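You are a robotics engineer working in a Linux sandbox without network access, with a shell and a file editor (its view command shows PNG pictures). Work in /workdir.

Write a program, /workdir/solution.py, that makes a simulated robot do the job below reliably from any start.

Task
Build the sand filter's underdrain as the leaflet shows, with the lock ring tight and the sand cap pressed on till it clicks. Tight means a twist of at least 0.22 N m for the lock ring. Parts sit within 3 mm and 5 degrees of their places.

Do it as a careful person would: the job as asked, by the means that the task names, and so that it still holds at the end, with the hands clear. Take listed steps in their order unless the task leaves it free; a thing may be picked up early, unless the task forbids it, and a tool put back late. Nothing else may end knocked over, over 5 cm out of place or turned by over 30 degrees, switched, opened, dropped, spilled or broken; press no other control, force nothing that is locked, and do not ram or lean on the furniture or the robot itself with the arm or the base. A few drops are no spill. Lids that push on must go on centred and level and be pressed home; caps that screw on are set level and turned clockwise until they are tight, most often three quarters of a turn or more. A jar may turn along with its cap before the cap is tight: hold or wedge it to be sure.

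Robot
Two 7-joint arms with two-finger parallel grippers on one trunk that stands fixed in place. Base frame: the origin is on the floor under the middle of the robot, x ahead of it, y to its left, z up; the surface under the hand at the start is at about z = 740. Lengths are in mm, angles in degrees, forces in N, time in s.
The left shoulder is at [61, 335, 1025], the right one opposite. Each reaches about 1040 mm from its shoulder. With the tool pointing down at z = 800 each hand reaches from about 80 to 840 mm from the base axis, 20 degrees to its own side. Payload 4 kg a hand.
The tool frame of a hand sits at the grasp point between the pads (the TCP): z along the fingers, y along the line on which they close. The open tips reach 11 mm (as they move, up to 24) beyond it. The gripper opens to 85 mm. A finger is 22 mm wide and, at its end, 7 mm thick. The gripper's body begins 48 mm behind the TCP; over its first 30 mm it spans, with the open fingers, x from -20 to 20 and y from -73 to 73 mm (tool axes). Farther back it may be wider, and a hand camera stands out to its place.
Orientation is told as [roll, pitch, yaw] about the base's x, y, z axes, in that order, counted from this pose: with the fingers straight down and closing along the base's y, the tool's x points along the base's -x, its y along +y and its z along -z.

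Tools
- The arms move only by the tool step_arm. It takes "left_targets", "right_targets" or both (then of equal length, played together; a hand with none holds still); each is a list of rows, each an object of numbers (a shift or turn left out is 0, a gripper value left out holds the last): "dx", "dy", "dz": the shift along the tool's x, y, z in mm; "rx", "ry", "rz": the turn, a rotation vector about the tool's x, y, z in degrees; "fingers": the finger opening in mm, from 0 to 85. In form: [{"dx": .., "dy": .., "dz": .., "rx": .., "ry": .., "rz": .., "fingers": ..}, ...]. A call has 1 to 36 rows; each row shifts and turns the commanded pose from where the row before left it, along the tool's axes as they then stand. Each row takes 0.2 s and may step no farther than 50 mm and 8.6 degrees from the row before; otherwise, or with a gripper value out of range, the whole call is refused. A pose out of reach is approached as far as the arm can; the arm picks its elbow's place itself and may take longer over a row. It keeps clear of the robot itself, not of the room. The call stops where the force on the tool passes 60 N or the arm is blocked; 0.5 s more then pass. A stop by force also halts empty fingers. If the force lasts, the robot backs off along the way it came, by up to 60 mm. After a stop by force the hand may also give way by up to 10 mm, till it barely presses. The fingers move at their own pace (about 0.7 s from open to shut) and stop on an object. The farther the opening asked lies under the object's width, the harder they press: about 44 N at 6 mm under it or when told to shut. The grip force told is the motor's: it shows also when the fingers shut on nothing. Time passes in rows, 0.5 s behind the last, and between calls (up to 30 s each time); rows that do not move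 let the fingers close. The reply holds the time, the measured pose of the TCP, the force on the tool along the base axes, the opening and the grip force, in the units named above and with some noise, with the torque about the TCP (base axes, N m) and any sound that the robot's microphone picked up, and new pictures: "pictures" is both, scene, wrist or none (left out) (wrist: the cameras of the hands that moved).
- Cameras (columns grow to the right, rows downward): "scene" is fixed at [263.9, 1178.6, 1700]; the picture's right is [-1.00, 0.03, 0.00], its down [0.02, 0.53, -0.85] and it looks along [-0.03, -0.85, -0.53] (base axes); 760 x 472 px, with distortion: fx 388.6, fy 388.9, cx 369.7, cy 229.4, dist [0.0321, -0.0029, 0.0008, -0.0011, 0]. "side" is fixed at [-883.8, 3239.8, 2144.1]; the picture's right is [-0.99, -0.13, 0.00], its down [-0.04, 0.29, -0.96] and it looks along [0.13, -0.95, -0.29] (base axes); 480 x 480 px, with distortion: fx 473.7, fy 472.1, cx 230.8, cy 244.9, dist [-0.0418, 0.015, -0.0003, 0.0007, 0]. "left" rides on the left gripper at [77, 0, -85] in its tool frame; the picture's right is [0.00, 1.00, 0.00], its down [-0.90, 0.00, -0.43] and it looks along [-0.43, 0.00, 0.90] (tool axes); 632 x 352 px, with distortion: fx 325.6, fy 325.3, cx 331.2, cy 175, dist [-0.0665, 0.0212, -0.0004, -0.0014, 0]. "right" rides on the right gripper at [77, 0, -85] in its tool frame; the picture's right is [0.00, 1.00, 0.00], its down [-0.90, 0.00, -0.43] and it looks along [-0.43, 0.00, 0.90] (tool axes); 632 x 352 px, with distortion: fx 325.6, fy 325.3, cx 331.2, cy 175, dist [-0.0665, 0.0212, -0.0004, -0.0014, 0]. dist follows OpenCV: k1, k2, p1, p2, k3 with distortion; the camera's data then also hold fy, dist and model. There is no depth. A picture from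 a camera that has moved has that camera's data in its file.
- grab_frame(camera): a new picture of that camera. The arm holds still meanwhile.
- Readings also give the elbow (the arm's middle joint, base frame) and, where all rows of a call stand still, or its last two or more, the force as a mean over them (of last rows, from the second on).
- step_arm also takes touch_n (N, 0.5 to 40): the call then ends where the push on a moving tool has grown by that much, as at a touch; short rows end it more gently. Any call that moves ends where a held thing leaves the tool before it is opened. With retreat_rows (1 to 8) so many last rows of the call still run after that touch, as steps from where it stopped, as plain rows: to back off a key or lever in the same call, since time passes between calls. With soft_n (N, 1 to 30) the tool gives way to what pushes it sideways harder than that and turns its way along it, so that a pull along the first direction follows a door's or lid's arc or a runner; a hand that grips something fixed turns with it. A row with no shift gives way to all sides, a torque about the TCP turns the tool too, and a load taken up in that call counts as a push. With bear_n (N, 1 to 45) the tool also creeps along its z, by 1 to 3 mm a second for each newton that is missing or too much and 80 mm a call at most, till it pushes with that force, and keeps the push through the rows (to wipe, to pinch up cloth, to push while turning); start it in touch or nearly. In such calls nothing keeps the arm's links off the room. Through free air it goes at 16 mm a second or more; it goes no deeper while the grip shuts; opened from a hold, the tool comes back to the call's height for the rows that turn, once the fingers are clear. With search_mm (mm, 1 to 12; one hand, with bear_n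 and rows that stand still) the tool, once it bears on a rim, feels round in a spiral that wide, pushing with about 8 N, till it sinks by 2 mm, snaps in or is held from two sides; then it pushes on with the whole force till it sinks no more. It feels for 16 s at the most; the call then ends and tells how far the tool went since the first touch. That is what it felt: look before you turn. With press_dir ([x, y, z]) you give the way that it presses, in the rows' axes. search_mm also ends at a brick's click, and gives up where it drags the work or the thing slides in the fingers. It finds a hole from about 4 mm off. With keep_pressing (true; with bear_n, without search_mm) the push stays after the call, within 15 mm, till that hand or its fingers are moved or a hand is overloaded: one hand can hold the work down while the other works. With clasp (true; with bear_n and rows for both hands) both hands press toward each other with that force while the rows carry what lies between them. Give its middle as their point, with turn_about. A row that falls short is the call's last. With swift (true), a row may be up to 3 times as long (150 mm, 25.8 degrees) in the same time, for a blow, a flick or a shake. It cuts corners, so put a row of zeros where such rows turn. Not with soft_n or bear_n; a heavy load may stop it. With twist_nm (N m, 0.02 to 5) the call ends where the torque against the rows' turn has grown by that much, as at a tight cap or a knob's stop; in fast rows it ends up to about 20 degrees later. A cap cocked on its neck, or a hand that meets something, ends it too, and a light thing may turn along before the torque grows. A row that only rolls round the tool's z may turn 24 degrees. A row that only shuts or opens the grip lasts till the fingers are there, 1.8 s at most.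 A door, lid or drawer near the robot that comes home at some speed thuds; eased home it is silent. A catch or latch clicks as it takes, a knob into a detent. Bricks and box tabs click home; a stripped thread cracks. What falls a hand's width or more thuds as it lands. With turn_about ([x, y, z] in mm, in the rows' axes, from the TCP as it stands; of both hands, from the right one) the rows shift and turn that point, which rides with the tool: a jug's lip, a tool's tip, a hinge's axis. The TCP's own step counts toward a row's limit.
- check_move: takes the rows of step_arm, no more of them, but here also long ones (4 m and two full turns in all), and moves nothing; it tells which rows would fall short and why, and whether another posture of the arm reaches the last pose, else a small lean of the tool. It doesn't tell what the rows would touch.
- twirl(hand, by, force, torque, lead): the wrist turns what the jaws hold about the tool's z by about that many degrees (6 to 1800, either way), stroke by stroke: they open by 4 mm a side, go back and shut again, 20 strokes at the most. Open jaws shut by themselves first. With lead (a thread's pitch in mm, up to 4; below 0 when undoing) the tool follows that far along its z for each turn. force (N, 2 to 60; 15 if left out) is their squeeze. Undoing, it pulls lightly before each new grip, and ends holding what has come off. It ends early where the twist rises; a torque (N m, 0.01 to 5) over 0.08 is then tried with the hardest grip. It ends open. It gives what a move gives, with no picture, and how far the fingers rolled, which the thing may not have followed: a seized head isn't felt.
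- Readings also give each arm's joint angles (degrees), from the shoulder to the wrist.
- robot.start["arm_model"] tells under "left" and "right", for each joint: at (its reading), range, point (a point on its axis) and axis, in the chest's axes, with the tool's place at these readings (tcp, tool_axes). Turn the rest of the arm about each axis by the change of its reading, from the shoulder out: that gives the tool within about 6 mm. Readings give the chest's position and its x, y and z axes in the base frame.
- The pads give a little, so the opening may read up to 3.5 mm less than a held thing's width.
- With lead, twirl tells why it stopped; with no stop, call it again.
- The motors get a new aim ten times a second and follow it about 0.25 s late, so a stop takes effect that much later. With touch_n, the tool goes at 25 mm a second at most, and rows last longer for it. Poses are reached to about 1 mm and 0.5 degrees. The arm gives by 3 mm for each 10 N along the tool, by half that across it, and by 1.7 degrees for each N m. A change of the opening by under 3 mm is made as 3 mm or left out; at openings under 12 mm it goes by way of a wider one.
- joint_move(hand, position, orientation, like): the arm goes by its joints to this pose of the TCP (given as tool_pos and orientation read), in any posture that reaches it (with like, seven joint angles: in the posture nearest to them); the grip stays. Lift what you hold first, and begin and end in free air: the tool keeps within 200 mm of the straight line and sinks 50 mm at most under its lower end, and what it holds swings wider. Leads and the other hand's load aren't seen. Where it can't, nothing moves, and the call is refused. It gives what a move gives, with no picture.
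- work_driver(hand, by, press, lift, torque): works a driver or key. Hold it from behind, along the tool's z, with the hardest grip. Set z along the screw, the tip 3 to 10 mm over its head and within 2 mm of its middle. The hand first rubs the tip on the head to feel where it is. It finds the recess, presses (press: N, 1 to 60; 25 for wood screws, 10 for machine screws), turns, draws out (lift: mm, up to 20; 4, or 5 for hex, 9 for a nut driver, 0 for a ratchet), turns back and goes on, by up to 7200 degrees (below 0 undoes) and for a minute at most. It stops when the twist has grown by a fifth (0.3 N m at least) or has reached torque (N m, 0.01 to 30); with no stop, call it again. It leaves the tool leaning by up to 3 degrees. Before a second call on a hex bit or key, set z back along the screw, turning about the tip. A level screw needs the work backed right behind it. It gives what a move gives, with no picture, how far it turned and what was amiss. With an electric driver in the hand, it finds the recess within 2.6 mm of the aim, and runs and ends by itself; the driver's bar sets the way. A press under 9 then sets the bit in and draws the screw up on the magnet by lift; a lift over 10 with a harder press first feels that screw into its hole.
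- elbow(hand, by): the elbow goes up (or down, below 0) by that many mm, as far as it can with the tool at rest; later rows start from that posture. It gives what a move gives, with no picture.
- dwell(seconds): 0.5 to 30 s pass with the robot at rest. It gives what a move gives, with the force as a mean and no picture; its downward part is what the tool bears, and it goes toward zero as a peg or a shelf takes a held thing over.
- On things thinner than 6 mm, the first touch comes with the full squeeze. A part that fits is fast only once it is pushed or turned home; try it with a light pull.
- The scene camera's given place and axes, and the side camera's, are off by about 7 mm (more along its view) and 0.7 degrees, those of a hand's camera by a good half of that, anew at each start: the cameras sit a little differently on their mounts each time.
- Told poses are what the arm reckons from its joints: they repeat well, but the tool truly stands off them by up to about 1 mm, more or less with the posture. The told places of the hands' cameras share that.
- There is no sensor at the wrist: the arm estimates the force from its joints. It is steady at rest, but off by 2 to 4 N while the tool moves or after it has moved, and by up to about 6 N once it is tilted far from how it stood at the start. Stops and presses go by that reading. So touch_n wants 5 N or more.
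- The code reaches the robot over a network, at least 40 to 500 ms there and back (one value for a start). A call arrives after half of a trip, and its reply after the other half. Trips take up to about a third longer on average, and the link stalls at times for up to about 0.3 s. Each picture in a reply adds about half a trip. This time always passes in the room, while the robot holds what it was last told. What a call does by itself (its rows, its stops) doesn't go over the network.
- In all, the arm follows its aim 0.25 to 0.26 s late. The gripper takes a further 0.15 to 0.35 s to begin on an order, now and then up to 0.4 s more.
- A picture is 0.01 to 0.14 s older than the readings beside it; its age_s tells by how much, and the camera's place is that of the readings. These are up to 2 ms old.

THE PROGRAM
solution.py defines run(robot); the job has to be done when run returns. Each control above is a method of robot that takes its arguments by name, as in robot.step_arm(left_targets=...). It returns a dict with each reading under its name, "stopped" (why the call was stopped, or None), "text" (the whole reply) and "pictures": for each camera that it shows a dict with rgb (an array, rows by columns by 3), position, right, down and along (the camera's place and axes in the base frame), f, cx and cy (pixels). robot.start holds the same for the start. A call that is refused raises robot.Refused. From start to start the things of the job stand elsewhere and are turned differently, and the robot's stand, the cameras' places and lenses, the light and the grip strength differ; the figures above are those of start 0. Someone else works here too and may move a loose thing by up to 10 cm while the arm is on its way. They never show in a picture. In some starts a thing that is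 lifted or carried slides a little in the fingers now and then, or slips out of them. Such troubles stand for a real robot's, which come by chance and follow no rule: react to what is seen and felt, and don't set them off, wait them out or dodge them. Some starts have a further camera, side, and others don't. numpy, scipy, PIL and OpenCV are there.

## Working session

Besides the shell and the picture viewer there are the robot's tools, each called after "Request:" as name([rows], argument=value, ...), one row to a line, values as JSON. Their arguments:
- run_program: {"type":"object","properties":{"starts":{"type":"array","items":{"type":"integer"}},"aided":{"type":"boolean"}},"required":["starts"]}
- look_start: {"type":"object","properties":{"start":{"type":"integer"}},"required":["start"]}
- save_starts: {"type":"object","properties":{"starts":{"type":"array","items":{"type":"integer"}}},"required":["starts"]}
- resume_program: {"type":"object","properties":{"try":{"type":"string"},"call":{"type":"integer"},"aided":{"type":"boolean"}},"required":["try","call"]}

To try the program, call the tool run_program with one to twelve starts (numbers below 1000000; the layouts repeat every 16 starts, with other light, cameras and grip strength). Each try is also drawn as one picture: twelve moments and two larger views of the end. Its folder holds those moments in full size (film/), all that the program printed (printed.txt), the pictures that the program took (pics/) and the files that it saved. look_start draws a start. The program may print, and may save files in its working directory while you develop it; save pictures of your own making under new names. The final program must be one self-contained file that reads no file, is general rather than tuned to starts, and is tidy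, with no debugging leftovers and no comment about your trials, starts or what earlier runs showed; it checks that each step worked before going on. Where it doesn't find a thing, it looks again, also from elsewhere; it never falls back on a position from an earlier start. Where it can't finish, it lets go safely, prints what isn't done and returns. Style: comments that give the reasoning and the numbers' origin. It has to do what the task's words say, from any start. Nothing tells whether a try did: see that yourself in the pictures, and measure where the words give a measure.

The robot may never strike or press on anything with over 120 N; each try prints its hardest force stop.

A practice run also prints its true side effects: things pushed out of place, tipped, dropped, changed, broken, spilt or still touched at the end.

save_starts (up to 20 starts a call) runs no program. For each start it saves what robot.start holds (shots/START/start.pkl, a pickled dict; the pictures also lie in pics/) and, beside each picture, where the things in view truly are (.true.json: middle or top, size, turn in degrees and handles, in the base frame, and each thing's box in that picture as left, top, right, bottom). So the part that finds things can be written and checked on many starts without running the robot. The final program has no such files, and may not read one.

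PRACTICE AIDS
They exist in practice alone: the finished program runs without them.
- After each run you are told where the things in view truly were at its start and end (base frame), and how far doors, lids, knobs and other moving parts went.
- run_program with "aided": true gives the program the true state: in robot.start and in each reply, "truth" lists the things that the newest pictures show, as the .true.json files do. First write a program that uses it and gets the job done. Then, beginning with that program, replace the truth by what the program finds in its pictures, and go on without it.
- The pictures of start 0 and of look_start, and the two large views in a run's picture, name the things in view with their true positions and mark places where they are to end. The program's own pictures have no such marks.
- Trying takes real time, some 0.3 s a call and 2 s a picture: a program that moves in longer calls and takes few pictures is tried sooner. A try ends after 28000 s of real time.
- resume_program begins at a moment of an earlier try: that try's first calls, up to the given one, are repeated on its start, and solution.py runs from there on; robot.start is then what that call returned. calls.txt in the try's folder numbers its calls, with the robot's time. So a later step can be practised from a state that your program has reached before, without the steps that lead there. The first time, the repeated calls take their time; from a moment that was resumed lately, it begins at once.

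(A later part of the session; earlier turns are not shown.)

```bash
cd /workdir && cat src/80_job.py
```

```text
# ---------------------------------------------------------------------------
# The job.
# ---------------------------------------------------------------------------

STAR = 134.0                                    # from the hub's axis to the laterals' ends
WEDGE = 108.0                                   # from the hub's axis to where the laterals are held back
THREAD, LEAD = 55.0, 3.0                        # where the lock ring meets its thread, and its travel in one turn
TIGHT = 0.32                                    # N m: the 0.22 asked for, and ample for the reading's error of 0.07
# A lateral swings about its neck, 42 from its middle, and the neck has 0.75 of play:
# up to this angle its middle stays within the 3 mm allowed.
SKEW = 3.0
PATIENCE = 14                                   # steps in a row that may bring the job no further


def slots(hub):
    """The laterals' poses round a hub: knob inside the wall, collar outside, lying on the table."""
    return [hub @ pose(level(a) * (STAR - 50) + Z * 14, turn(Z * a) @ turn(Y * 90)) for a in range(0, 360, 45)]


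def slot_tool(slot):
    """The tool pose that holds a lateral in a slot, with the camera over the hub."""
    return pose(slot[:3, 3] + Z * (tip_reach(LATERAL.width) - 11), tool_axes(heading(slot[:3, 2])))


class Job(Hands):
    def __init__(self, robot):
        super().__init__(robot)
        self.site = None                        # the hub's pose for the building
        self.tight = self.clicked = self.straight = False

    def loose(self, *kinds):
        return [t for t in self.world.things if not t.built_in and t.kind in (kinds or PARTS)]

    def in_star(self, thing, centre):
        """In the way of a lateral or, if it is tall, of the hand that brings one."""
        spare = 45 if thing.cloud[:, 2].max() > self.world.table + 40 else 12
        return np.linalg.norm(thing.cloud[:, :2] - centre[:2], axis=1).min() < STAR + spare

    def choose_site(self):
        """A place that both hands reach, with room for the laterals and the fewest things to be cleared off it."""
        world, hub = self.world, self.world.one(HUB)
        fixed = [t for t in world.things if t.kind not in PARTS]
        places = [np.array([x, y, world.table]) for x in range(380, 640, 10) for y in range(-200, 201, 10)]
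        best = np.inf, None
        for place in places:
            # The highest that a hand gets is over the pipe's top, or holding the pipe over the hub.
            top = pose(place + Z * 270, DOWN)
            # The left hand is to reach every notch; the farthest lies straight away from its shoulder.
            far = pose(place + level(heading(place - self.left.shoulder)) * (STAR - 50) + Z * 70, DOWN)
            spans = [norm(self.left.wrist(far))] + [norm(arm.wrist(top)) for arm in self.arms]
            short = max(STAR + 10 - world.room_on_table(place), max(spans) - FARTHEST + 15)
            if short > 20 or any(self.in_star(t, place) for t in fixed):
                continue
            cost = max(short, 0) + norm(place - hub.pose[:3, 3]) / 1000 + abs(place[0] - 500) / 500 + abs(place[1]) / 500
            for thing in self.loose():
                if thing is not hub and self.in_star(thing, place):
                    under_hub = thing_clearance(HUB, pose(place), thing.cloud) < 15
                    cost += 2 if thing.kind is PIPE else 0.3 if thing.kind is LATERAL and not under_hub else 1
            if cost < best[0]:
                best = cost, place
        if best[1] is None:
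            raise Setback("there is no room to build")
        # The last joint can't turn the camera toward the elbow, so no notch should point straight away from it.
        self.site = min((pose(best[1], turn(Z * yaw)) for yaw in range(0, 45, 3)),
                        key=lambda site: max(abs(self.left.twist(slot_tool(slot))) for slot in slots(site)))
        log('SITE', best[0], self.site[:3, 3], heading(self.site[:3, 0]), [round(self.left.twist(slot_tool(s))) for s in slots(self.site)]) #D

    @staticmethod
    def can_put(arm, at, points, gap):
        thing, tool = arm.held, at @ inverse(arm.grip)
        return (arm.reaches(tool, 10) and arm.reaches(viewpoint(tool)) and abs(arm.twist(tool)) < 150
                and thing_clearance(thing.kind, at, points) >= gap
                and clearance(arm, tool, thing.kind.width + 14, points) >= gap / 2)

    def free_spot(self, arm, taker=None):
        """The nearest pose off the site where the held thing can be set down, and taken again from straight above."""
        world, thing, taker = self.world, arm.held, taker or arm
        points = world.obstacles(but=[thing])
        places = [np.array([x, y, world.table]) for x in range(300, 801, 20) for y in range(-600, 601, 20)]
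        places = [p for p in places if world.room_on_table(p) > thing.kind.size + 10 and norm(p - self.site[:3, 3]) > STAR]
        places.sort(key=lambda p: norm(p - thing.middle))
        yaw = heading(thing.axis if thing.tilt > 20 else thing.pose[:3, 0])
        for gap in (35, 20, 10):
            for place in places:
                near = points[np.abs(points[:, :2] - place[:2]).max(1) < 300]
                if np.linalg.norm(near[:, :2] - place[:2], axis=1).min(initial=300) < thing.kind.radius + gap:
                    continue
                for spin in (0, 30, -30, 60, -60, 90, -90, 135, -135, 180):
                    there = Thing(thing.kind, thing.kind.resting(place, thing.kind.tilts[0], yaw + spin))
                    again = next(grasps(there, world.table))[1]
                    if (not self.in_star(there, self.site[:3, 3] + unit(place - self.site[:3, 3]) * 15)
                            and self.can_put(arm, there.pose, near, gap)
                            and taker.reaches(again, 25) and (thing.kind is not LATERAL or abs(taker.twist(again)) < 140)):
                        return there.pose
        raise Setback("there is no room to set the %s down" % thing.kind.name)

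    def pick_one(self, things):
        """Pick up the first of these things that the fingers can get at, or else what lies nearest to it."""
        neighbours = sorted((t for t in self.loose() if norm(t.middle - things[0].middle) < 130),
                            key=lambda t: norm(t.middle - things[0].middle))
        for thing in things + neighbours:
            grasp = self.best_grasp(thing)
            if grasp:
                return self.pick(thing, grasp)
        raise Setback("the fingers can't get at the %s" % things[0].kind.name)

    def relocate(self, things, taker=None):
        arm = self.pick_one(things)
        log('RELOCATE') #D
        self.set_down(arm, self.free_spot(arm, taker))

    def place_hub(self):
        hub = self.world.one(HUB)
        if self.site is None:
            self.choose_site()
        for thing in self.loose():
            if thing is not hub and self.in_star(thing, self.site[:3, 3]):
                if thing.kind is not LATERAL or thing_clearance(HUB, self.site, thing.cloud) < 12:
                    return self.relocate([thing])
        grasp = self.best_grasp(hub)
        if grasp is None:
            return self.relocate([hub])
        arm, points = self.pick(hub, grasp), self.world.obstacles(but=[hub])
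        poses = sorted((self.site @ pose(rotation=turn(Z * a)) for a in range(0, 360, 45)),
                       key=lambda p: norm(turn_vector(p[:3, :3] @ hub.pose[:3, :3].T)))
        poses = [p for p in poses if self.can_put(arm, p, points, 8)]
        self.set_down(arm, poses[0] if poses else self.free_spot(arm))
        hub.built_in = bool(poses) and not hub.doubt and norm(hub.pose[:3, 3] - self.site[:3, 3]) < 10
        return None

    def built(self, kind):
        return next((t for t in self.world.all(kind) if t.built_in), None)

    def refit(self, pictures, thing, kind=None):
        """Refit one built-in part, or a feature of it, and move all that is built in along with it."""
        kind, others = kind or thing.kind, self.world.others(thing)
        fit = refine(pictures, kind, thing.pose, others=others, reaches=(5, 3, 2, 1.5, 1.5))
        if fit.support < 0.6 and kind is thing.kind:
            start = slide(pictures[0], kind, thing.pose, evidence(pictures[0], kind), 110)[1]
            fit = max(fit, refine(pictures, kind, start, others=others), key=lambda f: f.support)
        change = fit.pose @ inverse(thing.pose)
        log('   refit', kind.name, fit.support, fit.share, fit.pose[:3, 3], 'moved', fit.pose[:3, 3] - thing.pose[:3, 3], heading(change[:3, 0])) #D
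        if fit.support < 0.4:                   # the hub's black edges on black bring it down to 0.7 as it is
            raise Setback("the %s isn't where it was" % kind.name)
        shift = norm(fit.pose[:3, 3] - thing.pose[:3, 3])
        for other in self.world.things:
            if other.built_in:
                other.pose = change @ other.pose
        if shift > 12:
            self.world.one(HUB).built_in = bool(self.built(LATERAL))      # a bare hub is put back on the site
            raise Setback("the hub has been moved")

    def find_hub(self, pictures):
        """The hub slides easily, so it is looked for each time, by the parts of it that still show."""
        hub = self.world.one(HUB)
        self.refit(pictures, self.built(LOCK) or self.built(COVER) or hub)
        if not self.built(LOCK) and not self.loose(LATERAL):
            self.refit(pictures, hub, MOUTH)    # what the next part goes over; the cover has a millimetre of play
        return hub

    def find_laterals(self, pictures):
        """Refit the laterals under the cover, and from their necks the hub's turn. Returns those that were seen."""
        hub, laterals, seen = self.world.one(HUB), self.world.all(LATERAL), []
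        spokes = np.array([level(a) * r + Z * 20 for a in range(0, 360, 45) for r in range(60, 130, 8)])

        def white(yaw):
            points = carry(hub.pose, spokes @ turn(Z * yaw).T)
            return sum(np.isin(p.class_at(p.project(points)), (WHITE, GREY)).sum() for p in pictures)

        yaws = np.arange(-22.5, 22.5, 1.5)
        counts = np.array([white(yaw) for yaw in yaws])
        yaw = heading(sum(level(8 * a) for a in yaws[counts > 0.7 * counts.max()])) / 8
        hub.pose = hub.pose @ pose(rotation=turn(Z * yaw))
        for lateral, slot in zip(laterals, slots(hub.pose)):
            lateral.pose = slot
        for lateral in laterals:
            fit = refine(pictures, LATERAL, lateral.pose, others=self.world.others(lateral), reaches=(6, 4, 3, 2, 1.5))
            if fit.support > 0.65 and fit.share > 0.6:
                lateral.pose = fit.pose
                seen.append(lateral)
        if seen:
            necks = [heading(carry(inverse(hub.pose) @ t.pose, Z * -42)) for t in seen]
            hub.pose = hub.pose @ pose(rotation=turn(Z * np.median(wrap(np.array(necks), 45))))
        log('   laterals', len(seen), heading(hub.pose[:3, 0]), [np.round(self.off_slot(t)[1:], 1) for t in seen]) #D
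        return seen

    def off_slot(self, lateral):
        """The slot nearest to a lateral, and how many mm and degrees it lies off that."""
        slot = min(slots(self.world.one(HUB).pose), key=lambda s: norm(s[:3, 3] - lateral.middle))
        return slot, norm(lateral.middle - slot[:3, 3]), wrap(heading(lateral.axis) - heading(slot[:3, 2]))

    def slip_in(self, arm, slot):
        """Lower the held lateral into its notch. The wall has only 0.7 mm of play between collar and knob."""
        def at(up, out):
            return shifted(slot, Z * up + slot[:3, 2] * out) @ inverse(arm.grip)

        # The collar passes the wall first, well outside. Then the knob does, drawn inward.
        arm.settle(at(26, 1.5))
        stop = arm.follow([at(22, 1.5), at(17, 1.5), at(17, -0.2), at(17, -0.2), at(12, -0.2), at(8, 0.2), at(6, 0.7)], touch_n=7)
        log('   mid', stop, (arm.held.middle - slot[:3, 3]) @ slot[:3, :3]) #D
        # The collar catches 3 mm over the table unless the knob is drawn up against the wall.
        for out in (0.7, 1.5, 2.3) if not stop else ():
            arm.follow([at(5, out), at(2, out), at(-1, out), at(-4, out)], touch_n=7)
            log('   down', (arm.held.middle - slot[:3, 3]) @ slot[:3, :3], arm.force, arm.joints) #D
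            if arm.held.middle[2] < slot[2, 3] + 1.8:
                return
        raise Setback("a lateral didn't go into its notch")

    def add_lateral(self):
        world, hub = self.world, self.world.one(HUB)
        free = [n for n, slot in enumerate(slots(hub.pose))
                if not any(t.built_in and norm(t.middle - slot[:3, 3]) < 20 for t in world.all(LATERAL))]

        def blockers(n, gap=6):
            slot = slots(hub.pose)[n]
            return [t for t in self.loose() if thing_clearance(LATERAL, slot, t.cloud) < gap
                    or gap_to_boxes(hand_boxes(LATERAL.width + 14), carry(inverse(slot_tool(slot)), t.cloud)) < gap]

        tools = [slot_tool(slot) for slot in slots(hub.pose)]
        able = [(arm, n) for arm in self.arms for n in free
                if arm.reaches(shifted(tools[n], Z * 40), -5) and abs(arm.twist(tools[n])) < 170]
        if not able:
            raise Setback("a notch is out of reach")
        options = []
        for lateral in self.loose(LATERAL):
            grasps_by = {arm: self.best_grasp(lateral, [arm], max_lean=0) for arm in self.arms}
            for arm, n in able:
                grasp = grasps_by[arm]
                if grasp and blockers(n) in ([], [lateral]):
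                    cost = grasp.cost + abs(arm.twist(tools[n]) - arm.twist(grasp.tool)) / 60 - 30 * self.in_star(lateral, hub.middle)
                    options.append((cost, lateral, grasp, n))
        if not options:
            in_the_way = [t for n in free for t in blockers(n) if t.kind is not LATERAL]
            return self.relocate(in_the_way + self.loose(LATERAL), able[0][0])
        _, lateral, grasp, n = min(options, key=lambda option: option[0])
        arm = self.pick(lateral, grasp)
        log('INSERT', n, 'twist', arm.twist(slot_tool(slots(hub.pose)[n]))) #D
        self.travel(arm, shifted(tools[n], Z * 40))
        picture = self.look(arm)
        self.check_grip(arm, picture)
        slot = slots(self.find_hub([picture]).pose)[n]
        if blockers(n, 3) not in ([], [lateral]):
            raise Setback("something lies before the notch")
        self.slip_in(arm, slot)
        lateral.built_in = True
        self.let_go(arm)
        fit = refine([arm.look()], LATERAL, slot, others=world.others(lateral))
        log('   seated', fit.support, fit.share, (fit.pose[:3, 3] - slot[:3, 3]) @ slot[:3, :3], angle_between(fit.pose[:3, 2], slot[:3, 2])) #D
        lateral.pose = slot
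        if fit.support < 0.55 or not alike(fit.pose, slot, 6, 9):
            lateral.built_in, lateral.doubt = False, 30.0
            raise Setback("a lateral doesn't lie in its notch")

    def line_up(self, arm, twist):
        """Look at the spigot or the pipe from just beside the held part. Returns the frame at its top."""
< truncated lines 256-301 >
...or aside in (0, 0, 1, -1):         # the play is under 1 mm, and the arm drifts by as much on its way down
                arm.settle(top @ pose(X * aside - drift + Z * 5) @ inverse(arm.grip))
                self.lower(arm, thing.pose[2, 3] - rest + 5)
                log('   lowered', carry(inverse(top), thing.pose[:3, 3]), 'height', thing.pose[2, 3] - self.world.table, 'seat', kind.seat, arm.force) #D
                if thing.pose[2, 3] < rest + 4:     # a held part's height is known to about 2.5 mm
                    return None
                drift = np.clip(drift + (carry(inverse(top), thing.pose[:3, 3]) - X * aside) * (0.7, 0.7, 0), -1, 1)
            self.expect(arm.nudge(Z * (top[2, 3] + 15 - thing.pose[2, 3]), step=10))
        raise Setback("the %s doesn't go on" % kind.name)

    def seat_of(self, kind, height):
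        """The pose at this height on the hub's axis, or on the pipe's if the part rides on that."""
        post = self.built(PIPE) if kind in (BASKET, SHIELD, CAP) else self.built(HUB)
        return post.pose @ pose(Z * (self.world.table + height - post.pose[2, 3]))

    def confirm(self, arm, thing, height):
        """See that a part which has been let go sits level and centred at this height; in doubt, from three sides."""
        seat = self.seat_of(thing.kind, height)
        thing.pose, thing.built_in = seat, True
        for spin in (0, 70, 70):
            if spin:
                around = pose(seat[:3, 3], turn(Z * np.copysign(spin, arm.twist(arm.tool)))) @ pose(-seat[:3, 3])
                self.travel(arm, arm.within_reach(around @ arm.aim))
            fit = refine([arm.look()], thing.kind, seat, FREE, others=self.world.others(thing))
            off, tilt = fit.pose[:3, 3] - seat[:3, 3], angle_between(fit.pose[:3, 2], seat[:3, 2])
            log('   seated', fit.support, fit.share, off, tilt) #D
            truth(thing.kind.name, 'filter hub') #D
            # One picture gives the height to about 2 mm and the tilt to 3 degrees; the limits are twice that and more.
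            if fit.support > 0.5 and norm(off) < 5.5 and tilt < 8:
                return
        thing.built_in, thing.doubt = False, 30.0
        raise Setback("the %s isn't on its seat" % thing.kind.name)

    def add_part(self, thing):
        grasp = self.best_grasp(thing, max_lean=90 if thing.kind is PIPE else 0)
        if grasp is None:                       # a leaning grasp only fetches it to where it can be taken upright
            return self.relocate([thing])
        arm, height = self.pick(thing, grasp), thing.kind.seat
        self.thread_on(arm)
        if thing.kind is LOCK:                  # a third of a turn, so that it stays level when it is let go
            arm.nudge(-Z * 1.5)
            arm.roll(120, lead=LEAD, twist_nm=0.4)
            height = THREAD - LEAD / 3
        self.let_go(arm)
        return self.confirm(arm, thing, height)

    def wedge(self, arm):
        """Stand the other hand's shut fingers between two laterals, leaning clear of this hand as it rolls."""
        world, hub, helper = self.world, self.world.one(HUB), self.other(arm)
        things = world.obstacles()
        hand = box_cloud(hand_boxes(LOCK.width + 10), 30)
        swept = np.vstack([carry(arm.tool @ pose(rotation=turn(Z * a)), hand) for a in range(0, 360, 20)])
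        body = box_cloud(hand_boxes(0)[2:], 200)
        best = np.inf, None
        for between in np.arange(22.5, 360, 45):
            out = hub.pose[:3, :3] @ level(between)
            side = angle_between(out, level(heading(helper.shoulder - hub.middle)) + helper.sign * Y)
            for lean in (30, 40) if side < 90 else ():
                for yaw in range(0, 360, 20):
                    axes = turn(np.cross(Z, out) * lean) @ tool_axes(yaw)
                    tool = pose(hub.pose[:3, 3] + out * WEDGE + Z * 11 - axes[:, 2] * tip_reach(0), axes)
                    way = (tool, backed(tool, 30), backed(tool, 60))
                    if all(helper.reaches(p, 5) and abs(helper.twist(p)) < 150 for p in way):
                        gap = min(carry(tool, body)[:, 2].min() - world.table, clearance(helper, tool, 0, swept) - 10,
                                  *(clearance(helper, p, 0, things) for p in way))
                        if gap > 4:
                            best = min(best, (side / 10 + lean / 10 - min(gap, 14), tool), key=lambda b: b[0])
        if best[1] is None:
            raise Setback("there is no room to hold the hub")
        log('WEDGE', best[0], best[1][:3, 3] - hub.pose[:3, 3], to_rpy(best[1][:3, :3]), helper.twist(best[1])) #D
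        self.travel(helper, backed(best[1], 60), fingers=0)
        self.expect(helper.go(best[1], 15, touch_n=8))
        helper.rest()
        return helper

    def screw_stroke(self, arm, ring, feel):
        """Grip the ring and turn it as far as the wrist goes, or till it is tight. feel() gives the twist."""
        def screw(angle, **options):
            start = arm.tool
            stop = arm.roll(angle, lead=LEAD, **options)
            ring.pose = shifted(ring.pose, -Z * LEAD / 360 * (wrap(heading((inverse(start) @ arm.tool)[:3, 0]) - angle / 2) + angle / 2))
            return stop

        def to_go():
            return (ring.pose[2, 3] - self.world.table - LOCK.seat) / LEAD * 360

        arm.set_fingers(LOCK.width - 11)
        if arm.opening < LOCK.width - 6:
            raise Setback("the fingers didn't close on the lock ring")
        arm.nudge(-Z * 1.5)                     # about 3 N, to keep the thread in touch
        if to_go() > 50:
            screw(min(to_go() - 40, arm.room_to_roll(1)), twist_nm=0.6)
        log('   stroke', to_go(), arm.room_to_roll(1), feel(), arm.tool[:3, 3], arm.reply['stopped']) #D
        # Once the star is held, each degree adds up to 0.26 N m, and a stop by torque would come too late.
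        while arm.room_to_roll(1) > 5 and feel() < TIGHT:
            self.expect(screw(1 if feel() > 0.08 else 2 if abs(to_go()) < 90 else 4))
            log('   twist', to_go(), feel(), arm.reply[arm.side + '_torque'][2]) #D
        if feel() >= TIGHT and to_go() > 360:
            raise Setback("the lock ring binds before it is down")
        return feel() >= TIGHT

    def tighten(self):
        """Screw the lock ring down in strokes while the other hand holds the star back and feels the twist."""
        hub, ring, arm = self.built(HUB), self.built(LOCK), self.use(self.working)

        def over_ring(yaw):
            return pose(ring.pose[:3, 3] + Z * (LOCK.tips + tip_reach(LOCK.width)), tool_axes(yaw))

        yaw = min(range(0, 360, 10), key=lambda a: abs(arm.twist(over_ring(a)) + 140))
        self.travel(arm, viewpoint(over_ring(yaw)), fingers=LOCK.width + 12)
        picture = arm.look()
        self.find_hub([picture])
        self.find_laterals([picture])
        self.come_down(arm, over_ring(yaw))
        helper = self.wedge(arm)
        lever, idle = carry(helper.tool, Z * 18) - hub.pose[:3, 3], helper.force

        def feel():
            """A resting arm's force reading is steady, unlike the torque reading of the turning one."""
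            return np.cross(np.array(arm.reply[helper.side + "_force"]) - idle, lever)[2] / 1000

        for _ in range(6):                      # four strokes make the three turns
            if self.screw_stroke(arm, ring, feel):
                print("The lock ring holds a twist of %.2f N m." % feel())
                return self.release_ring(arm, ring)
            arm.set_fingers(LOCK.width + 11)
            self.expect(arm.go(pose((*arm.tool[:2, 3], max(over_ring(0)[2, 3], arm.tool[2, 3] - 3)), tool_axes(lean_and_yaw(arm.tool[:3, :3])[1]))))
            self.expect(arm.roll(-arm.room_to_roll(-1)))
        raise Setback("the lock ring doesn't get tight")

    def release_ring(self, arm, ring):
        helper = self.other(arm)
        self.expect(arm.roll(-4))               # takes the load off the other hand
        self.expect(helper.go(backed(helper.aim, 70)))
        self.park(helper)
        # The laterals have 6 degrees of play and trail when the hub turns. Turned on till all
        # of them trail, and then back by just over half of that play, they point straight out.
        arm.roll(14, 3)
        arm.roll(-4, 1)
        shift = np.append(arm.tool[:2, 3] - ring.pose[:2, 3], 0)
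        for thing in self.world.things:
            if thing.built_in:
                thing.pose = shifted(thing.pose, shift)
        arm.hold(ring, ring.pose)
        self.let_go(arm)
        ring.pose = self.seat_of(LOCK, LOCK.seat)
        picture = arm.look()
        self.find_hub([picture])
        self.find_laterals([picture])
        self.tight = True
        truth('lateral', 'filter hub', 'lock') #D

    def press_cap(self):
        """Press on the cap's top with the shut fingers, harder and harder, till it is heard to click."""
        arm, cap = self.use(self.working), self.built(CAP)
        tool = pose(carry(cap.pose, Z * CAP.length) + Z * tip_reach(0), tool_axes(lean_and_yaw(arm.aim[:3, :3])[1]))
        self.travel(arm, backed(tool, 12), fingers=0)
        arm.settle(backed(tool, 8), 0.6)
        if self.lower(arm, 16) > 13:
            raise Setback("the fingers didn't meet the cap")
        for push in (15, 25, 35, 45):
            if not self.heard_click():
                arm.follow([arm.aim] * 8, bear_n=push)
                log('   press', push, arm.tool[2, 3] - tip_reach(0) - self.world.table, arm.force, arm.sounds) #D
        if not self.heard_click():
            arm.nudge(-Z * 16, step=2)          # the arm gives 3 mm for each 10 N: up to about 53 N
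        self.clicked = self.heard_click()
        self.expect(arm.go(viewpoint(arm.aim)))
        self.confirm(arm, cap, CAP.seat)
        if not self.clicked:
            raise Setback("the cap didn't click")

    def heard_click(self):
        return any(re.search("snap|click", sound) for arm in self.arms for sound in arm.sounds)

    def straighten(self, lateral):
        """Straddle a lateral near its end and shut the fingers to just over its width, in line with its notch."""
        slot, points = self.off_slot(lateral)[0], self.world.obstacles(but=[lateral])
        tips = carry(slot, Z * 22) - Z * 7
        for arm in sorted(self.arms, key=lambda a: a is not self.working):
            for pitch in (0, 10, 20):           # the camera points outward, and the hand may lean away from the basket
                axes = tool_axes(heading(slot[:3, 2]) + 180, pitch)
                tool = pose(tips - axes[:, 2] * tip_reach(LATERAL.width), axes)
                way = (tool, backed(tool, 25), backed(tool, 50))
                if all(arm.reaches(p) and abs(arm.twist(p)) < 160 and clearance(arm, p, 50, points) > 8 for p in way):
                    self.travel(self.use(arm), backed(tool, 50), fingers=50)
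                    self.come_down(arm, tool)
                    arm.set_fingers(LATERAL.width + 1.5)
                    arm.set_fingers(LATERAL.width + 14)
                    return self.expect(arm.go(backed(tool, 50), 15))
        raise Setback("the fingers can't get at a crooked lateral")

    def inspect(self):
        """Look at the finished work from three sides, and set crooked laterals straight."""
        arm, hub, pictures = self.use(self.working), self.built(HUB), []
        for twist in sorted((-120, 0, 120), key=lambda t: t * np.copysign(1, -arm.twist(arm.tool))):
            yaw = heading(hub.middle - arm.shoulder) + 180 - twist
            self.travel(arm, arm.within_reach(pose(hub.pose[:3, 3] + Z * 280 + level(yaw) * -45, tool_axes(yaw))), fingers=85)
            pictures.append(arm.look())
        self.find_hub(pictures)
        seen = self.find_laterals(pictures)
        truth('lateral', 'filter hub', 'lock', 'cover', 'seal', 'pipe', 'basket', 'shield', 'cap') #D
        crooked = [t for t in seen if abs(self.off_slot(t)[2]) > SKEW]
        for lateral in crooked:
            self.straighten(lateral)
        if len(seen) < 8:
            raise Setback("only %d laterals are seen in their places" % len(seen))
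        self.straight = not crooked

    def next_step(self):
        if self.world.missing():
            return self.search()
        if self.loose(HUB):
            return self.place_hub()
        if self.loose(LATERAL):
            return self.add_lateral()
        if self.built(LOCK) and not self.tight:
            return self.tighten()
        if self.loose():
            return self.add_part(min(self.loose(), key=lambda t: PARTS.index(t.kind)))
        if not self.clicked:
            return self.press_cap()
        return self.inspect()

    def recover(self):
        """After a setback: both hands clear, and what is still held set down on a free spot."""
        for arm in sorted(self.arms, key=lambda a: a is self.working):
            self.withdraw(arm)
            if arm is not self.working:
                self.park(arm)
            elif arm.held is not None:
                self.set_down(arm, self.free_spot(arm), checked=False)
            else:
                self.look(arm)

    def left_to_do(self):
        todo = ["build in: " + t.kind.name for t in self.loose()] + ["find: " + kind.name for kind in self.world.missing()]
        checks = ((self.tight, "tighten the lock ring"), (self.clicked, "press the cap on"), (self.straight, "check the laterals"))
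        return todo + [text for done, text in checks if not done]

    def build(self):
        """Take step after step, until the job is done or gets no further."""
        shortest, idle, setback = np.inf, 0, False
        while self.left_to_do() and idle < PATIENCE:
            try:
                if setback:
                    self.recover()
                setback = False
                self.next_step()
            except (Setback, self.robot.Refused) as why:
                print("Setback:", why)
                log('SETBACK', why) #D
                setback = True
            left = len(self.left_to_do())
            shortest, idle = min(left, shortest), 0 if left < shortest else idle + 1
            mark(self) #D

    def finish(self):
        """Leave the hands empty and clear of the work."""
        for arm in self.arms:
            try:
                self.withdraw(arm)
                if arm.held is not None:
                    self.set_down(arm, self.free_spot(arm), checked=False)
                self.park(arm)
            except (Setback, self.robot.Refused) as why:
                print("Setback:", why)
                if arm.held is not None:
                    arm.nudge(-Z * (arm.held.cloud[:, 2].min() - self.world.table), touch_n=7)
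                    self.let_go(arm)


def run(robot):
    job = Job(robot)
    job.prepare()
    job.build()
    job.finish()
    todo = job.left_to_do()
    print("Not done: " + "; ".join(todo) if todo else "The underdrain is built.")
```

```bash
cd /workdir && sed -n 254,303p src/80_job.py; cat src/70_hands.py
```

```text
    def line_up(self, arm, twist):
        """Look at the spigot or the pipe from just beside the held part. Returns the frame at its top."""
        kind, post = arm.held.kind, self.built(PIPE) or self.built(HUB)
        top = carry(post.pose, Z * post.kind.length)
        views = {a: pose(top + level(a) * (kind.radius + 18) + Z * 22, turn(Z * a)) @ inverse(arm.grip) for a in range(0, 360, 10)}
        yaw = min(views, key=lambda a: (not arm.reaches(views[a]), abs(arm.twist(views[a]) - twist)))
        self.travel(arm, views[yaw])
        picture = arm.look()
        self.check_grip(arm, picture)
        if post.kind is HUB:
            self.find_hub([picture])
        else:
            self.find_pipe([picture])
        return pose(carry(post.pose, Z * post.kind.length), swing(Z, post.axis) @ turn(Z * yaw))

    def find_pipe(self, pictures):
        """The pipe may lean a little in the bore."""
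        pipe = self.built(PIPE)
        fit = refine(pictures, PIPE, pipe.pose, (3, 3, 0, 1, 1, 0), others=self.world.others(pipe), reaches=(8, 5, 3, 2, 1.5))
        log('   pipe', fit.support, fit.share, fit.pose[:3, 3] - self.world.one(HUB).pose[:3, 3], fit.pose[:3, 2] * 175) #D
        if fit.support < 0.5:
            raise Setback("the standpipe isn't where it was")
        pipe.pose = fit.pose

    def hook_seal(self, arm, top):
        """The inner finger fills the seal's hole, so the seal has to drop the last 22 mm. It only drops if no
        part of it lies on the rim: its far side is hooked over the spigot, drawn up against it, and levelled."""
        def at(out, up, tilt):
            return top @ pose((0, out, up), turn(X * -tilt)) @ inverse(arm.grip)

        # A tilt of 12 degrees puts the far side 3 mm under the rim and the near side 4 mm over it.
        arm.settle(at(2, 9, 12))
        self.expect(arm.go(at(2, 0.5, 12), 4, touch_n=7))
        self.expect(arm.go(at(-1.2, 0.5, 12)))
        arm.follow([at(-0.9, -0.5, 8), at(-0.6, -1.5, 4), at(-0.3, -2.2, 2), at(-0.2, -3.5, 1)], touch_n=6)

    def thread_on(self, arm):
        """Lower the held part over the spigot or the pipe, or the pipe into the spigot, down to where it rests."""
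        thing, kind = arm.held, arm.held.kind
        rest = self.world.table + (THREAD if kind is LOCK else kind.seat)
        first = -140 if kind is LOCK else np.clip(arm.twist(arm.tool), -100, 100)
        # Further tries look from other sides, from where a picture errs in other ways.
        for twist in first - np.copysign((0, 70, 140), first):
            top = self.line_up(arm, twist)
            if kind is SEAL:
                return self.hook_seal(arm, top)
            drift = np.zeros(3)
            for aside in (0, 0, 1, -1):         # the play is under 1 mm, and the arm drifts by as much on its way down
                arm.settle(top @ pose(X * aside - drift + Z * 5) @ inverse(arm.grip))
                self.lower(arm, thing.pose[2, 3] - rest + 5)
# ---------------------------------------------------------------------------
# Moving about, finding things, picking them up and setting them down.
# ---------------------------------------------------------------------------

class Hands:
    """Both arms, of which one works at a time."""

    def __init__(self, robot):
        self.robot = robot
        self.arms = self.left, self.right = Arm(robot, "left"), Arm(robot, "right")
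        self.world = World()
        self.working = None
        self.misses = []                        # grasps that didn't work
        self.searches = 0

    def other(self, arm):
        return self.left if arm is self.right else self.right

    def travel(self, arm, target, fingers=None, but=()):
        """Take the hand to a pose by the lowest way that clears everything."""
        other = self.other(arm)
        points = np.vstack([self.world.obstacles(but=(arm.held, *but)), carry(other.tool, box_cloud(hand_boxes(other.opening)))])
        opening = max(arm.opening, fingers or 0)
        # Things are known to a few mm, so 20 is ample; near its ends a way can't be clearer than they are.
        wanted = np.clip(min(clearance(arm, p, opening, points) for p in (arm.aim, target)) - 1, 0.5, 20)
        for other_way in (False, True):
            best = (-1, None)
            for height in np.arange(min(arm.aim[2, 3], target[2, 3]), max(1130, arm.aim[2, 3] + 1), 25):
                route = arm.route(target, height, other_way)
                halves = [blend(a, b, 0.5) for a, b in zip([arm.aim] + route, route)]
                gap = min(clearance(arm, p, opening, points) for p in route + halves)
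                if gap >= best[0]:
                    best = gap, route
                if gap >= wanted:
                    break
            stop = arm.follow(best[1] + [target], fingers)
            if stop:
                raise Setback("%s hand: %s" % (arm.side, stop))
            if arm.is_at(target, 5, 3):
                return
            arm.raise_elbow()
        raise Setback("the %s hand can't get there" % arm.side)

    def park(self, arm):
        """Out of the other arm's way and above the leaflet's height."""
        place = pose((330, arm.sign * 520, self.world.table + 330), arm.aim[:3, :3])
        if norm(arm.aim[:3, 3] - place[:3, 3]) > 10:
            yaw = lean_and_yaw(arm.aim[:3, :3])[1]
            turned = [pose(place[:3, 3], tool_axes(yaw + d)) for d in (0, 30, -30, 60, -60)]
            self.travel(arm, next(p for p in turned if abs(arm.twist(p)) < 155))
            arm.raise_elbow()

    def overview(self, arm, shift=0.0, spin=0.0):
        """Pictures of this arm's half of the table, from higher than anything on it.

        The last looks straight down before the leaflet, against which white parts don't show from the front."""
        pictures = []
        for x, y, yaw, pitch in ((500, 60, 0, -8), (330, 420, 40, 6), (540, 400, 40, -10), (400, 250, 40, -3),
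                                 (460, 230, 180, 18), (770, 200, 180, 25)):
            place = pose((x + shift, arm.sign * (y + shift), self.world.table + 360), tool_axes(arm.sign * (yaw + spin), pitch))
            self.travel(arm, arm.within_reach(place), fingers=85)
            pictures.append(arm.look())
        return pictures

    def survey(self):
        pictures = {}
        self.park(self.right)
        for arm in self.arms:
            pictures[arm] = self.overview(arm)
            self.park(arm)
        everything = pictures[self.left] + pictures[self.right]
        self.world.map_table(everything)
        self.world.map_leaflet(everything)
        for picture in everything:
            self.world.observe(picture)
        return pictures

    def calibrate(self, arm, pictures):
        """Look at a cluster of parts from all round, leaning both ways, and solve for the camera's mount."""
        parts = [t.middle for t in self.world.others(None) if t.kind in PARTS and t.kind is not PIPE]
        points = self.world.obstacles()
        spots = [np.array([x, arm.sign * y, self.world.table]) for x in range(420, 621, 40) for y in range(60, 341, 40)]
        spots.sort(key=lambda s: -sum(np.exp(-(norm(p - s) / 150) ** 2) for p in parts))
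        for spot in spots[:12:4]:
            for twist, pitch in ((140, 0), (85, -28), (30, 20), (-30, -25), (-85, 20), (-140, -5)):
                yaw = heading(spot - arm.shoulder) + 180 - twist
                for distance in range(130, 331, 25):
                    view = backed(pose(spot, tool_axes(yaw, pitch)), distance)
                    if arm.reaches(view) and clearance(arm, view, 85, points) >= 35:
                        self.travel(arm, view, fingers=85)
                        pictures.append(arm.look())
                        break
            if self.world.calibrate(arm, pictures):
                return self.park(arm)
        raise Setback("the %s camera's mount couldn't be measured" % arm.side)

    def prepare(self):
        pictures = self.survey()
        for arm in self.arms:
            self.calibrate(arm, pictures[arm])
        everything = pictures[self.left][:6] + pictures[self.right][:6]
        self.world.border = None
        self.world.map_table(everything)
        self.world.map_leaflet(everything)
        for arm in self.arms:
            for picture in pictures[arm]:
                self.world.observe(picture)

    def use(self, arm):
        if self.working not in (None, arm):
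            self.park(self.working)
        self.working = arm
        self.world.set_table(arm.table)
        return arm

    def look(self, arm):
        picture = arm.look()
        self.world.observe(picture, skip=[arm.held])
        return picture

    def best_grasp(self, thing, arms=None, max_lean=90):
        """The most upright grasp that is in reach and clear of the other things, or None."""
        points = self.world.obstacles(but=[thing])
        points = points[np.linalg.norm(points[:, :2] - thing.middle[:2], axis=1) < 330]
        best = None
        for lean, tool in grasps(thing, self.world.table):
            for arm in (arms or self.arms) if lean <= max_lean else ():
                twist = abs(arm.twist(tool))
                if twist > 160 or not (arm.reaches(tool) and arm.reaches(viewpoint(tool))):
                    continue
                cost = 2 * lean + 0.02 * twist + 0.2 * max(twist - 120, 0) + 6 * (arm is not self.working)
                cost += 15 * sum(miss.arm is arm and alike(miss.tool, tool, 20, 40) for miss in self.misses)
                for play in (16, 8):            # how much wider than the thing the fingers come down
                    if best is None or cost < best.cost:
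                        opening = thing.kind.width + play
                        gap = min(clearance(arm, p, opening, points) for p in (tool, backed(tool, 35), viewpoint(tool)))
                        total = cost + (16 - play) + 3 * max(12 - gap, 0)
                        if gap > 2 and (best is None or total < best.cost):
                            best = Grasp(total, arm, tool, opening)
        return best

    @staticmethod
    def come_down(arm, tool):
        """Bring the open fingers round a thing, the last 45 mm along their own line."""
        if arm.follow(straight(arm.aim, backed(tool, 45)) + straight(backed(tool, 45), tool, 15), touch_n=8):
            raise Setback("the fingers met something on their way down")
        if not arm.is_at(tool, 1.0, 1.0):
            arm.settle(tool, 0.8)

    def pick(self, thing, grasp):
        arm, kind = self.use(grasp.arm), thing.kind
        planned, relative = thing.pose, inverse(thing.pose) @ grasp.tool
        log('PICK', kind.name, thing.middle, arm.side, 'cost', grasp.cost, 'rpy', np.round(to_rpy(grasp.tool[:3, :3])), 'twist', arm.twist(grasp.tool)) #D
        self.misses.append(grasp)               # until it has worked
        self.travel(arm, viewpoint(grasp.tool), fingers=grasp.opening)
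        arm.raise_elbow()
        if thing not in self.world.observe(arm.look()):
            thing.doubt = max(thing.doubt, 30.0)
        if thing.doubt or not alike(planned, thing.pose, 10, 10):
            raise Setback("the %s isn't where it was" % kind.name)
        tool = thing.pose @ relative
        self.come_down(arm, tool)
        # It may have been moved while the hand came down. This slanting view is less exact than
        # the one from above, so it serves as the reference for later views of the held thing.
        fit = refine([arm.look()], kind, thing.pose, (4, 2, 4, 0.3, 6, 2), arm.tool[:3, :3], self.world.others(thing))
        log('   at grasp', fit.support, fit.share, 'shift', (carry(fit.pose, kind.middle) - thing.middle) @ arm.tool[:3, :3], turn_vector(fit.pose[:3, :3] @ thing.pose[:3, :3].T) @ arm.tool[:3, :3], 'in tool', (inverse(arm.tool) @ thing.pose)[:3, 3], 'q', arm.joints) #D
        if fit.support < 0.55 or norm(carry(fit.pose, kind.middle) - thing.middle) > 4:
            raise Setback("the %s isn't between the fingers" % kind.name)
        arm.bias = inverse(arm.tool) @ fit.pose @ inverse(thing.pose) @ arm.tool
        arm.set_fingers(kind.width - 11)
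        log('   closed', arm.opening, arm.reply[arm.side + '_finger_force'], arm.force) #D
        if not kind.width - 6 < arm.opening < kind.width + 2:
            raise Setback("the fingers didn't close on the %s" % kind.name)
        arm.hold(thing, thing.pose)
        self.expect(arm.nudge(Z * 25))
        self.misses.pop()
        return arm

    @staticmethod
    def expect(stop):
        if stop:
            raise Setback(stop)

    def check_grip(self, arm, picture):
        """See how the held thing sits now. Between flat pads it can only slide, or turn about the closing line."""
        thing, axes = arm.held, arm.tool[:3, :3]
        pinch = arm.tool @ pose(Z * (tip_reach(arm.opening) - 8))

        def fit_from(*motion):
            start = moved(arm.tool @ arm.bias @ arm.grip, pinch, np.array(motion))
            fit = refine([picture], thing.kind, start, (4, 1, 4, 0.3, 6, 0.3), axes)
            return fit._replace(pose=arm.tool @ inverse(arm.tool @ arm.bias) @ fit.pose)

        fit = fit_from(0, 0, 0, 0, 0, 0)
        if fit.support < 0.9:
            tried = [fit_from(0, 0, slide, 0, swivel, 0) for slide in (0, 3, 6, 10) for swivel in (0, -6, 6, -14, 14)]
            fit = max(tried, key=lambda f: f.support - 0.002 * norm(f.pose[:3, 3] - thing.pose[:3, 3]))
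        d = inverse(arm.tool) @ fit.pose @ inverse(arm.grip) #D
        log('   grip', arm.grip[:3, 3], 'free', fit.support, fit.share, (carry(fit.pose, thing.kind.middle) - thing.middle) @ axes, turn_vector(d[:3, :3]), arm.opening) #D
        if fit.support < 0.5:
            raise Setback("the %s isn't in the fingers as it was taken" % thing.kind.name)
        arm.hold(thing, fit.pose)

    def lower(self, arm, depth, touch=7):
        """Go down until the load is taken or depth is passed. Returns how far the tool got."""
        start = arm.tool[2, 3]
        stop = arm.nudge(-Z * depth, step=4, touch_n=touch)
        if stop and "changed by as much" not in stop:
            raise Setback(stop)
        return start - arm.tool[2, 3]

    def let_go(self, arm):
        thing, arm.held = arm.held, None
        arm.set_fingers(thing.kind.width + (7 if thing.kind.aside else 14))
        self.expect(arm.follow(straight(arm.aim, backed(arm.aim, 45), 15)
                               + straight(backed(arm.aim, 45), arm.within_reach(viewpoint(arm.aim)))))

    def set_down(self, arm, at, checked=True):
        thing = arm.held
        self.travel(arm, shifted(at, Z * 25) @ inverse(arm.grip))
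        if checked:
            self.check_grip(arm, self.look(arm))
            if thing_clearance(thing.kind, at, self.world.obstacles(but=[thing])) < 4:
                raise Setback("the place for the %s is taken" % thing.kind.name)
        got = self.lower(arm, 32)
        log('   set down', got, thing.pose[:3, 3], 'wanted', at[:3, 3]) #D
        thing.pose = shifted(thing.pose, Z * (at[2, 3] - thing.pose[2, 3]))
        self.let_go(arm)
        self.look(arm)

    def withdraw(self, arm):
        """Take stock of what a hand holds after a setback, and draw it back till it is clear of everything."""
        arm.rest()
        thing = arm.held
        if thing is not None and arm.opening < thing.kind.width - 6:
            print("The %s slipped out of the fingers." % thing.kind.name)
            arm.held, thing.doubt = None, 100.0
            thing.pose = thing.kind.resting(np.append(thing.middle[:2], self.world.table), thing.kind.tilts[0], 0)
        elif thing is None and arm.opening > 3 and arm.squeeze > 3:
            arm.set_fingers(arm.opening + 14)
        points = self.world.obstacles(but=[arm.held])
        way = -arm.aim[:3, 2] if arm.held is None else Z
        clear = [d for d in range(0, 151, 10) if clearance(arm, shifted(arm.aim, way * d), arm.opening, points) > 12]
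        distance = max(min(clear, default=150), self.world.table + 70 - arm.aim[2, 3])
        if distance > 0:
            arm.go(arm.within_reach(shifted(arm.aim, way * distance)), 15)

    def search(self):
        """Look for what is missing: first round where it was last seen, then over the whole table."""
        for thing in [t for t in self.world.things if t.doubt]:
            arm = self.use(min(self.arms, key=lambda a: abs(norm((thing.middle - a.shoulder)[:2]) - 450) + 150 * (a is not self.working)))
            toward = heading(thing.middle - arm.shoulder)
            for twist, pitch in ((100, 0), (-100, 0), (0, -15)):
                if thing.doubt:
                    axes = tool_axes(toward + 180 - twist, pitch)
                    place = np.append(thing.middle[:2], self.world.table + 300) + 70 * axes[:, 0]
                    self.travel(arm, arm.within_reach(pose(place, axes)), fingers=85)
                    self.look(arm)
        self.searches += 1                      # each search looks from other places
        for arm in self.arms:
            if self.world.missing():
                for picture in self.overview(self.use(arm), wrap(self.searches * 47, 120), self.searches * 17 % 40):
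                    self.world.observe(picture)
        if self.world.missing():
            raise Setback("not found: " + ", ".join(kind.name for kind in self.world.missing()))
```

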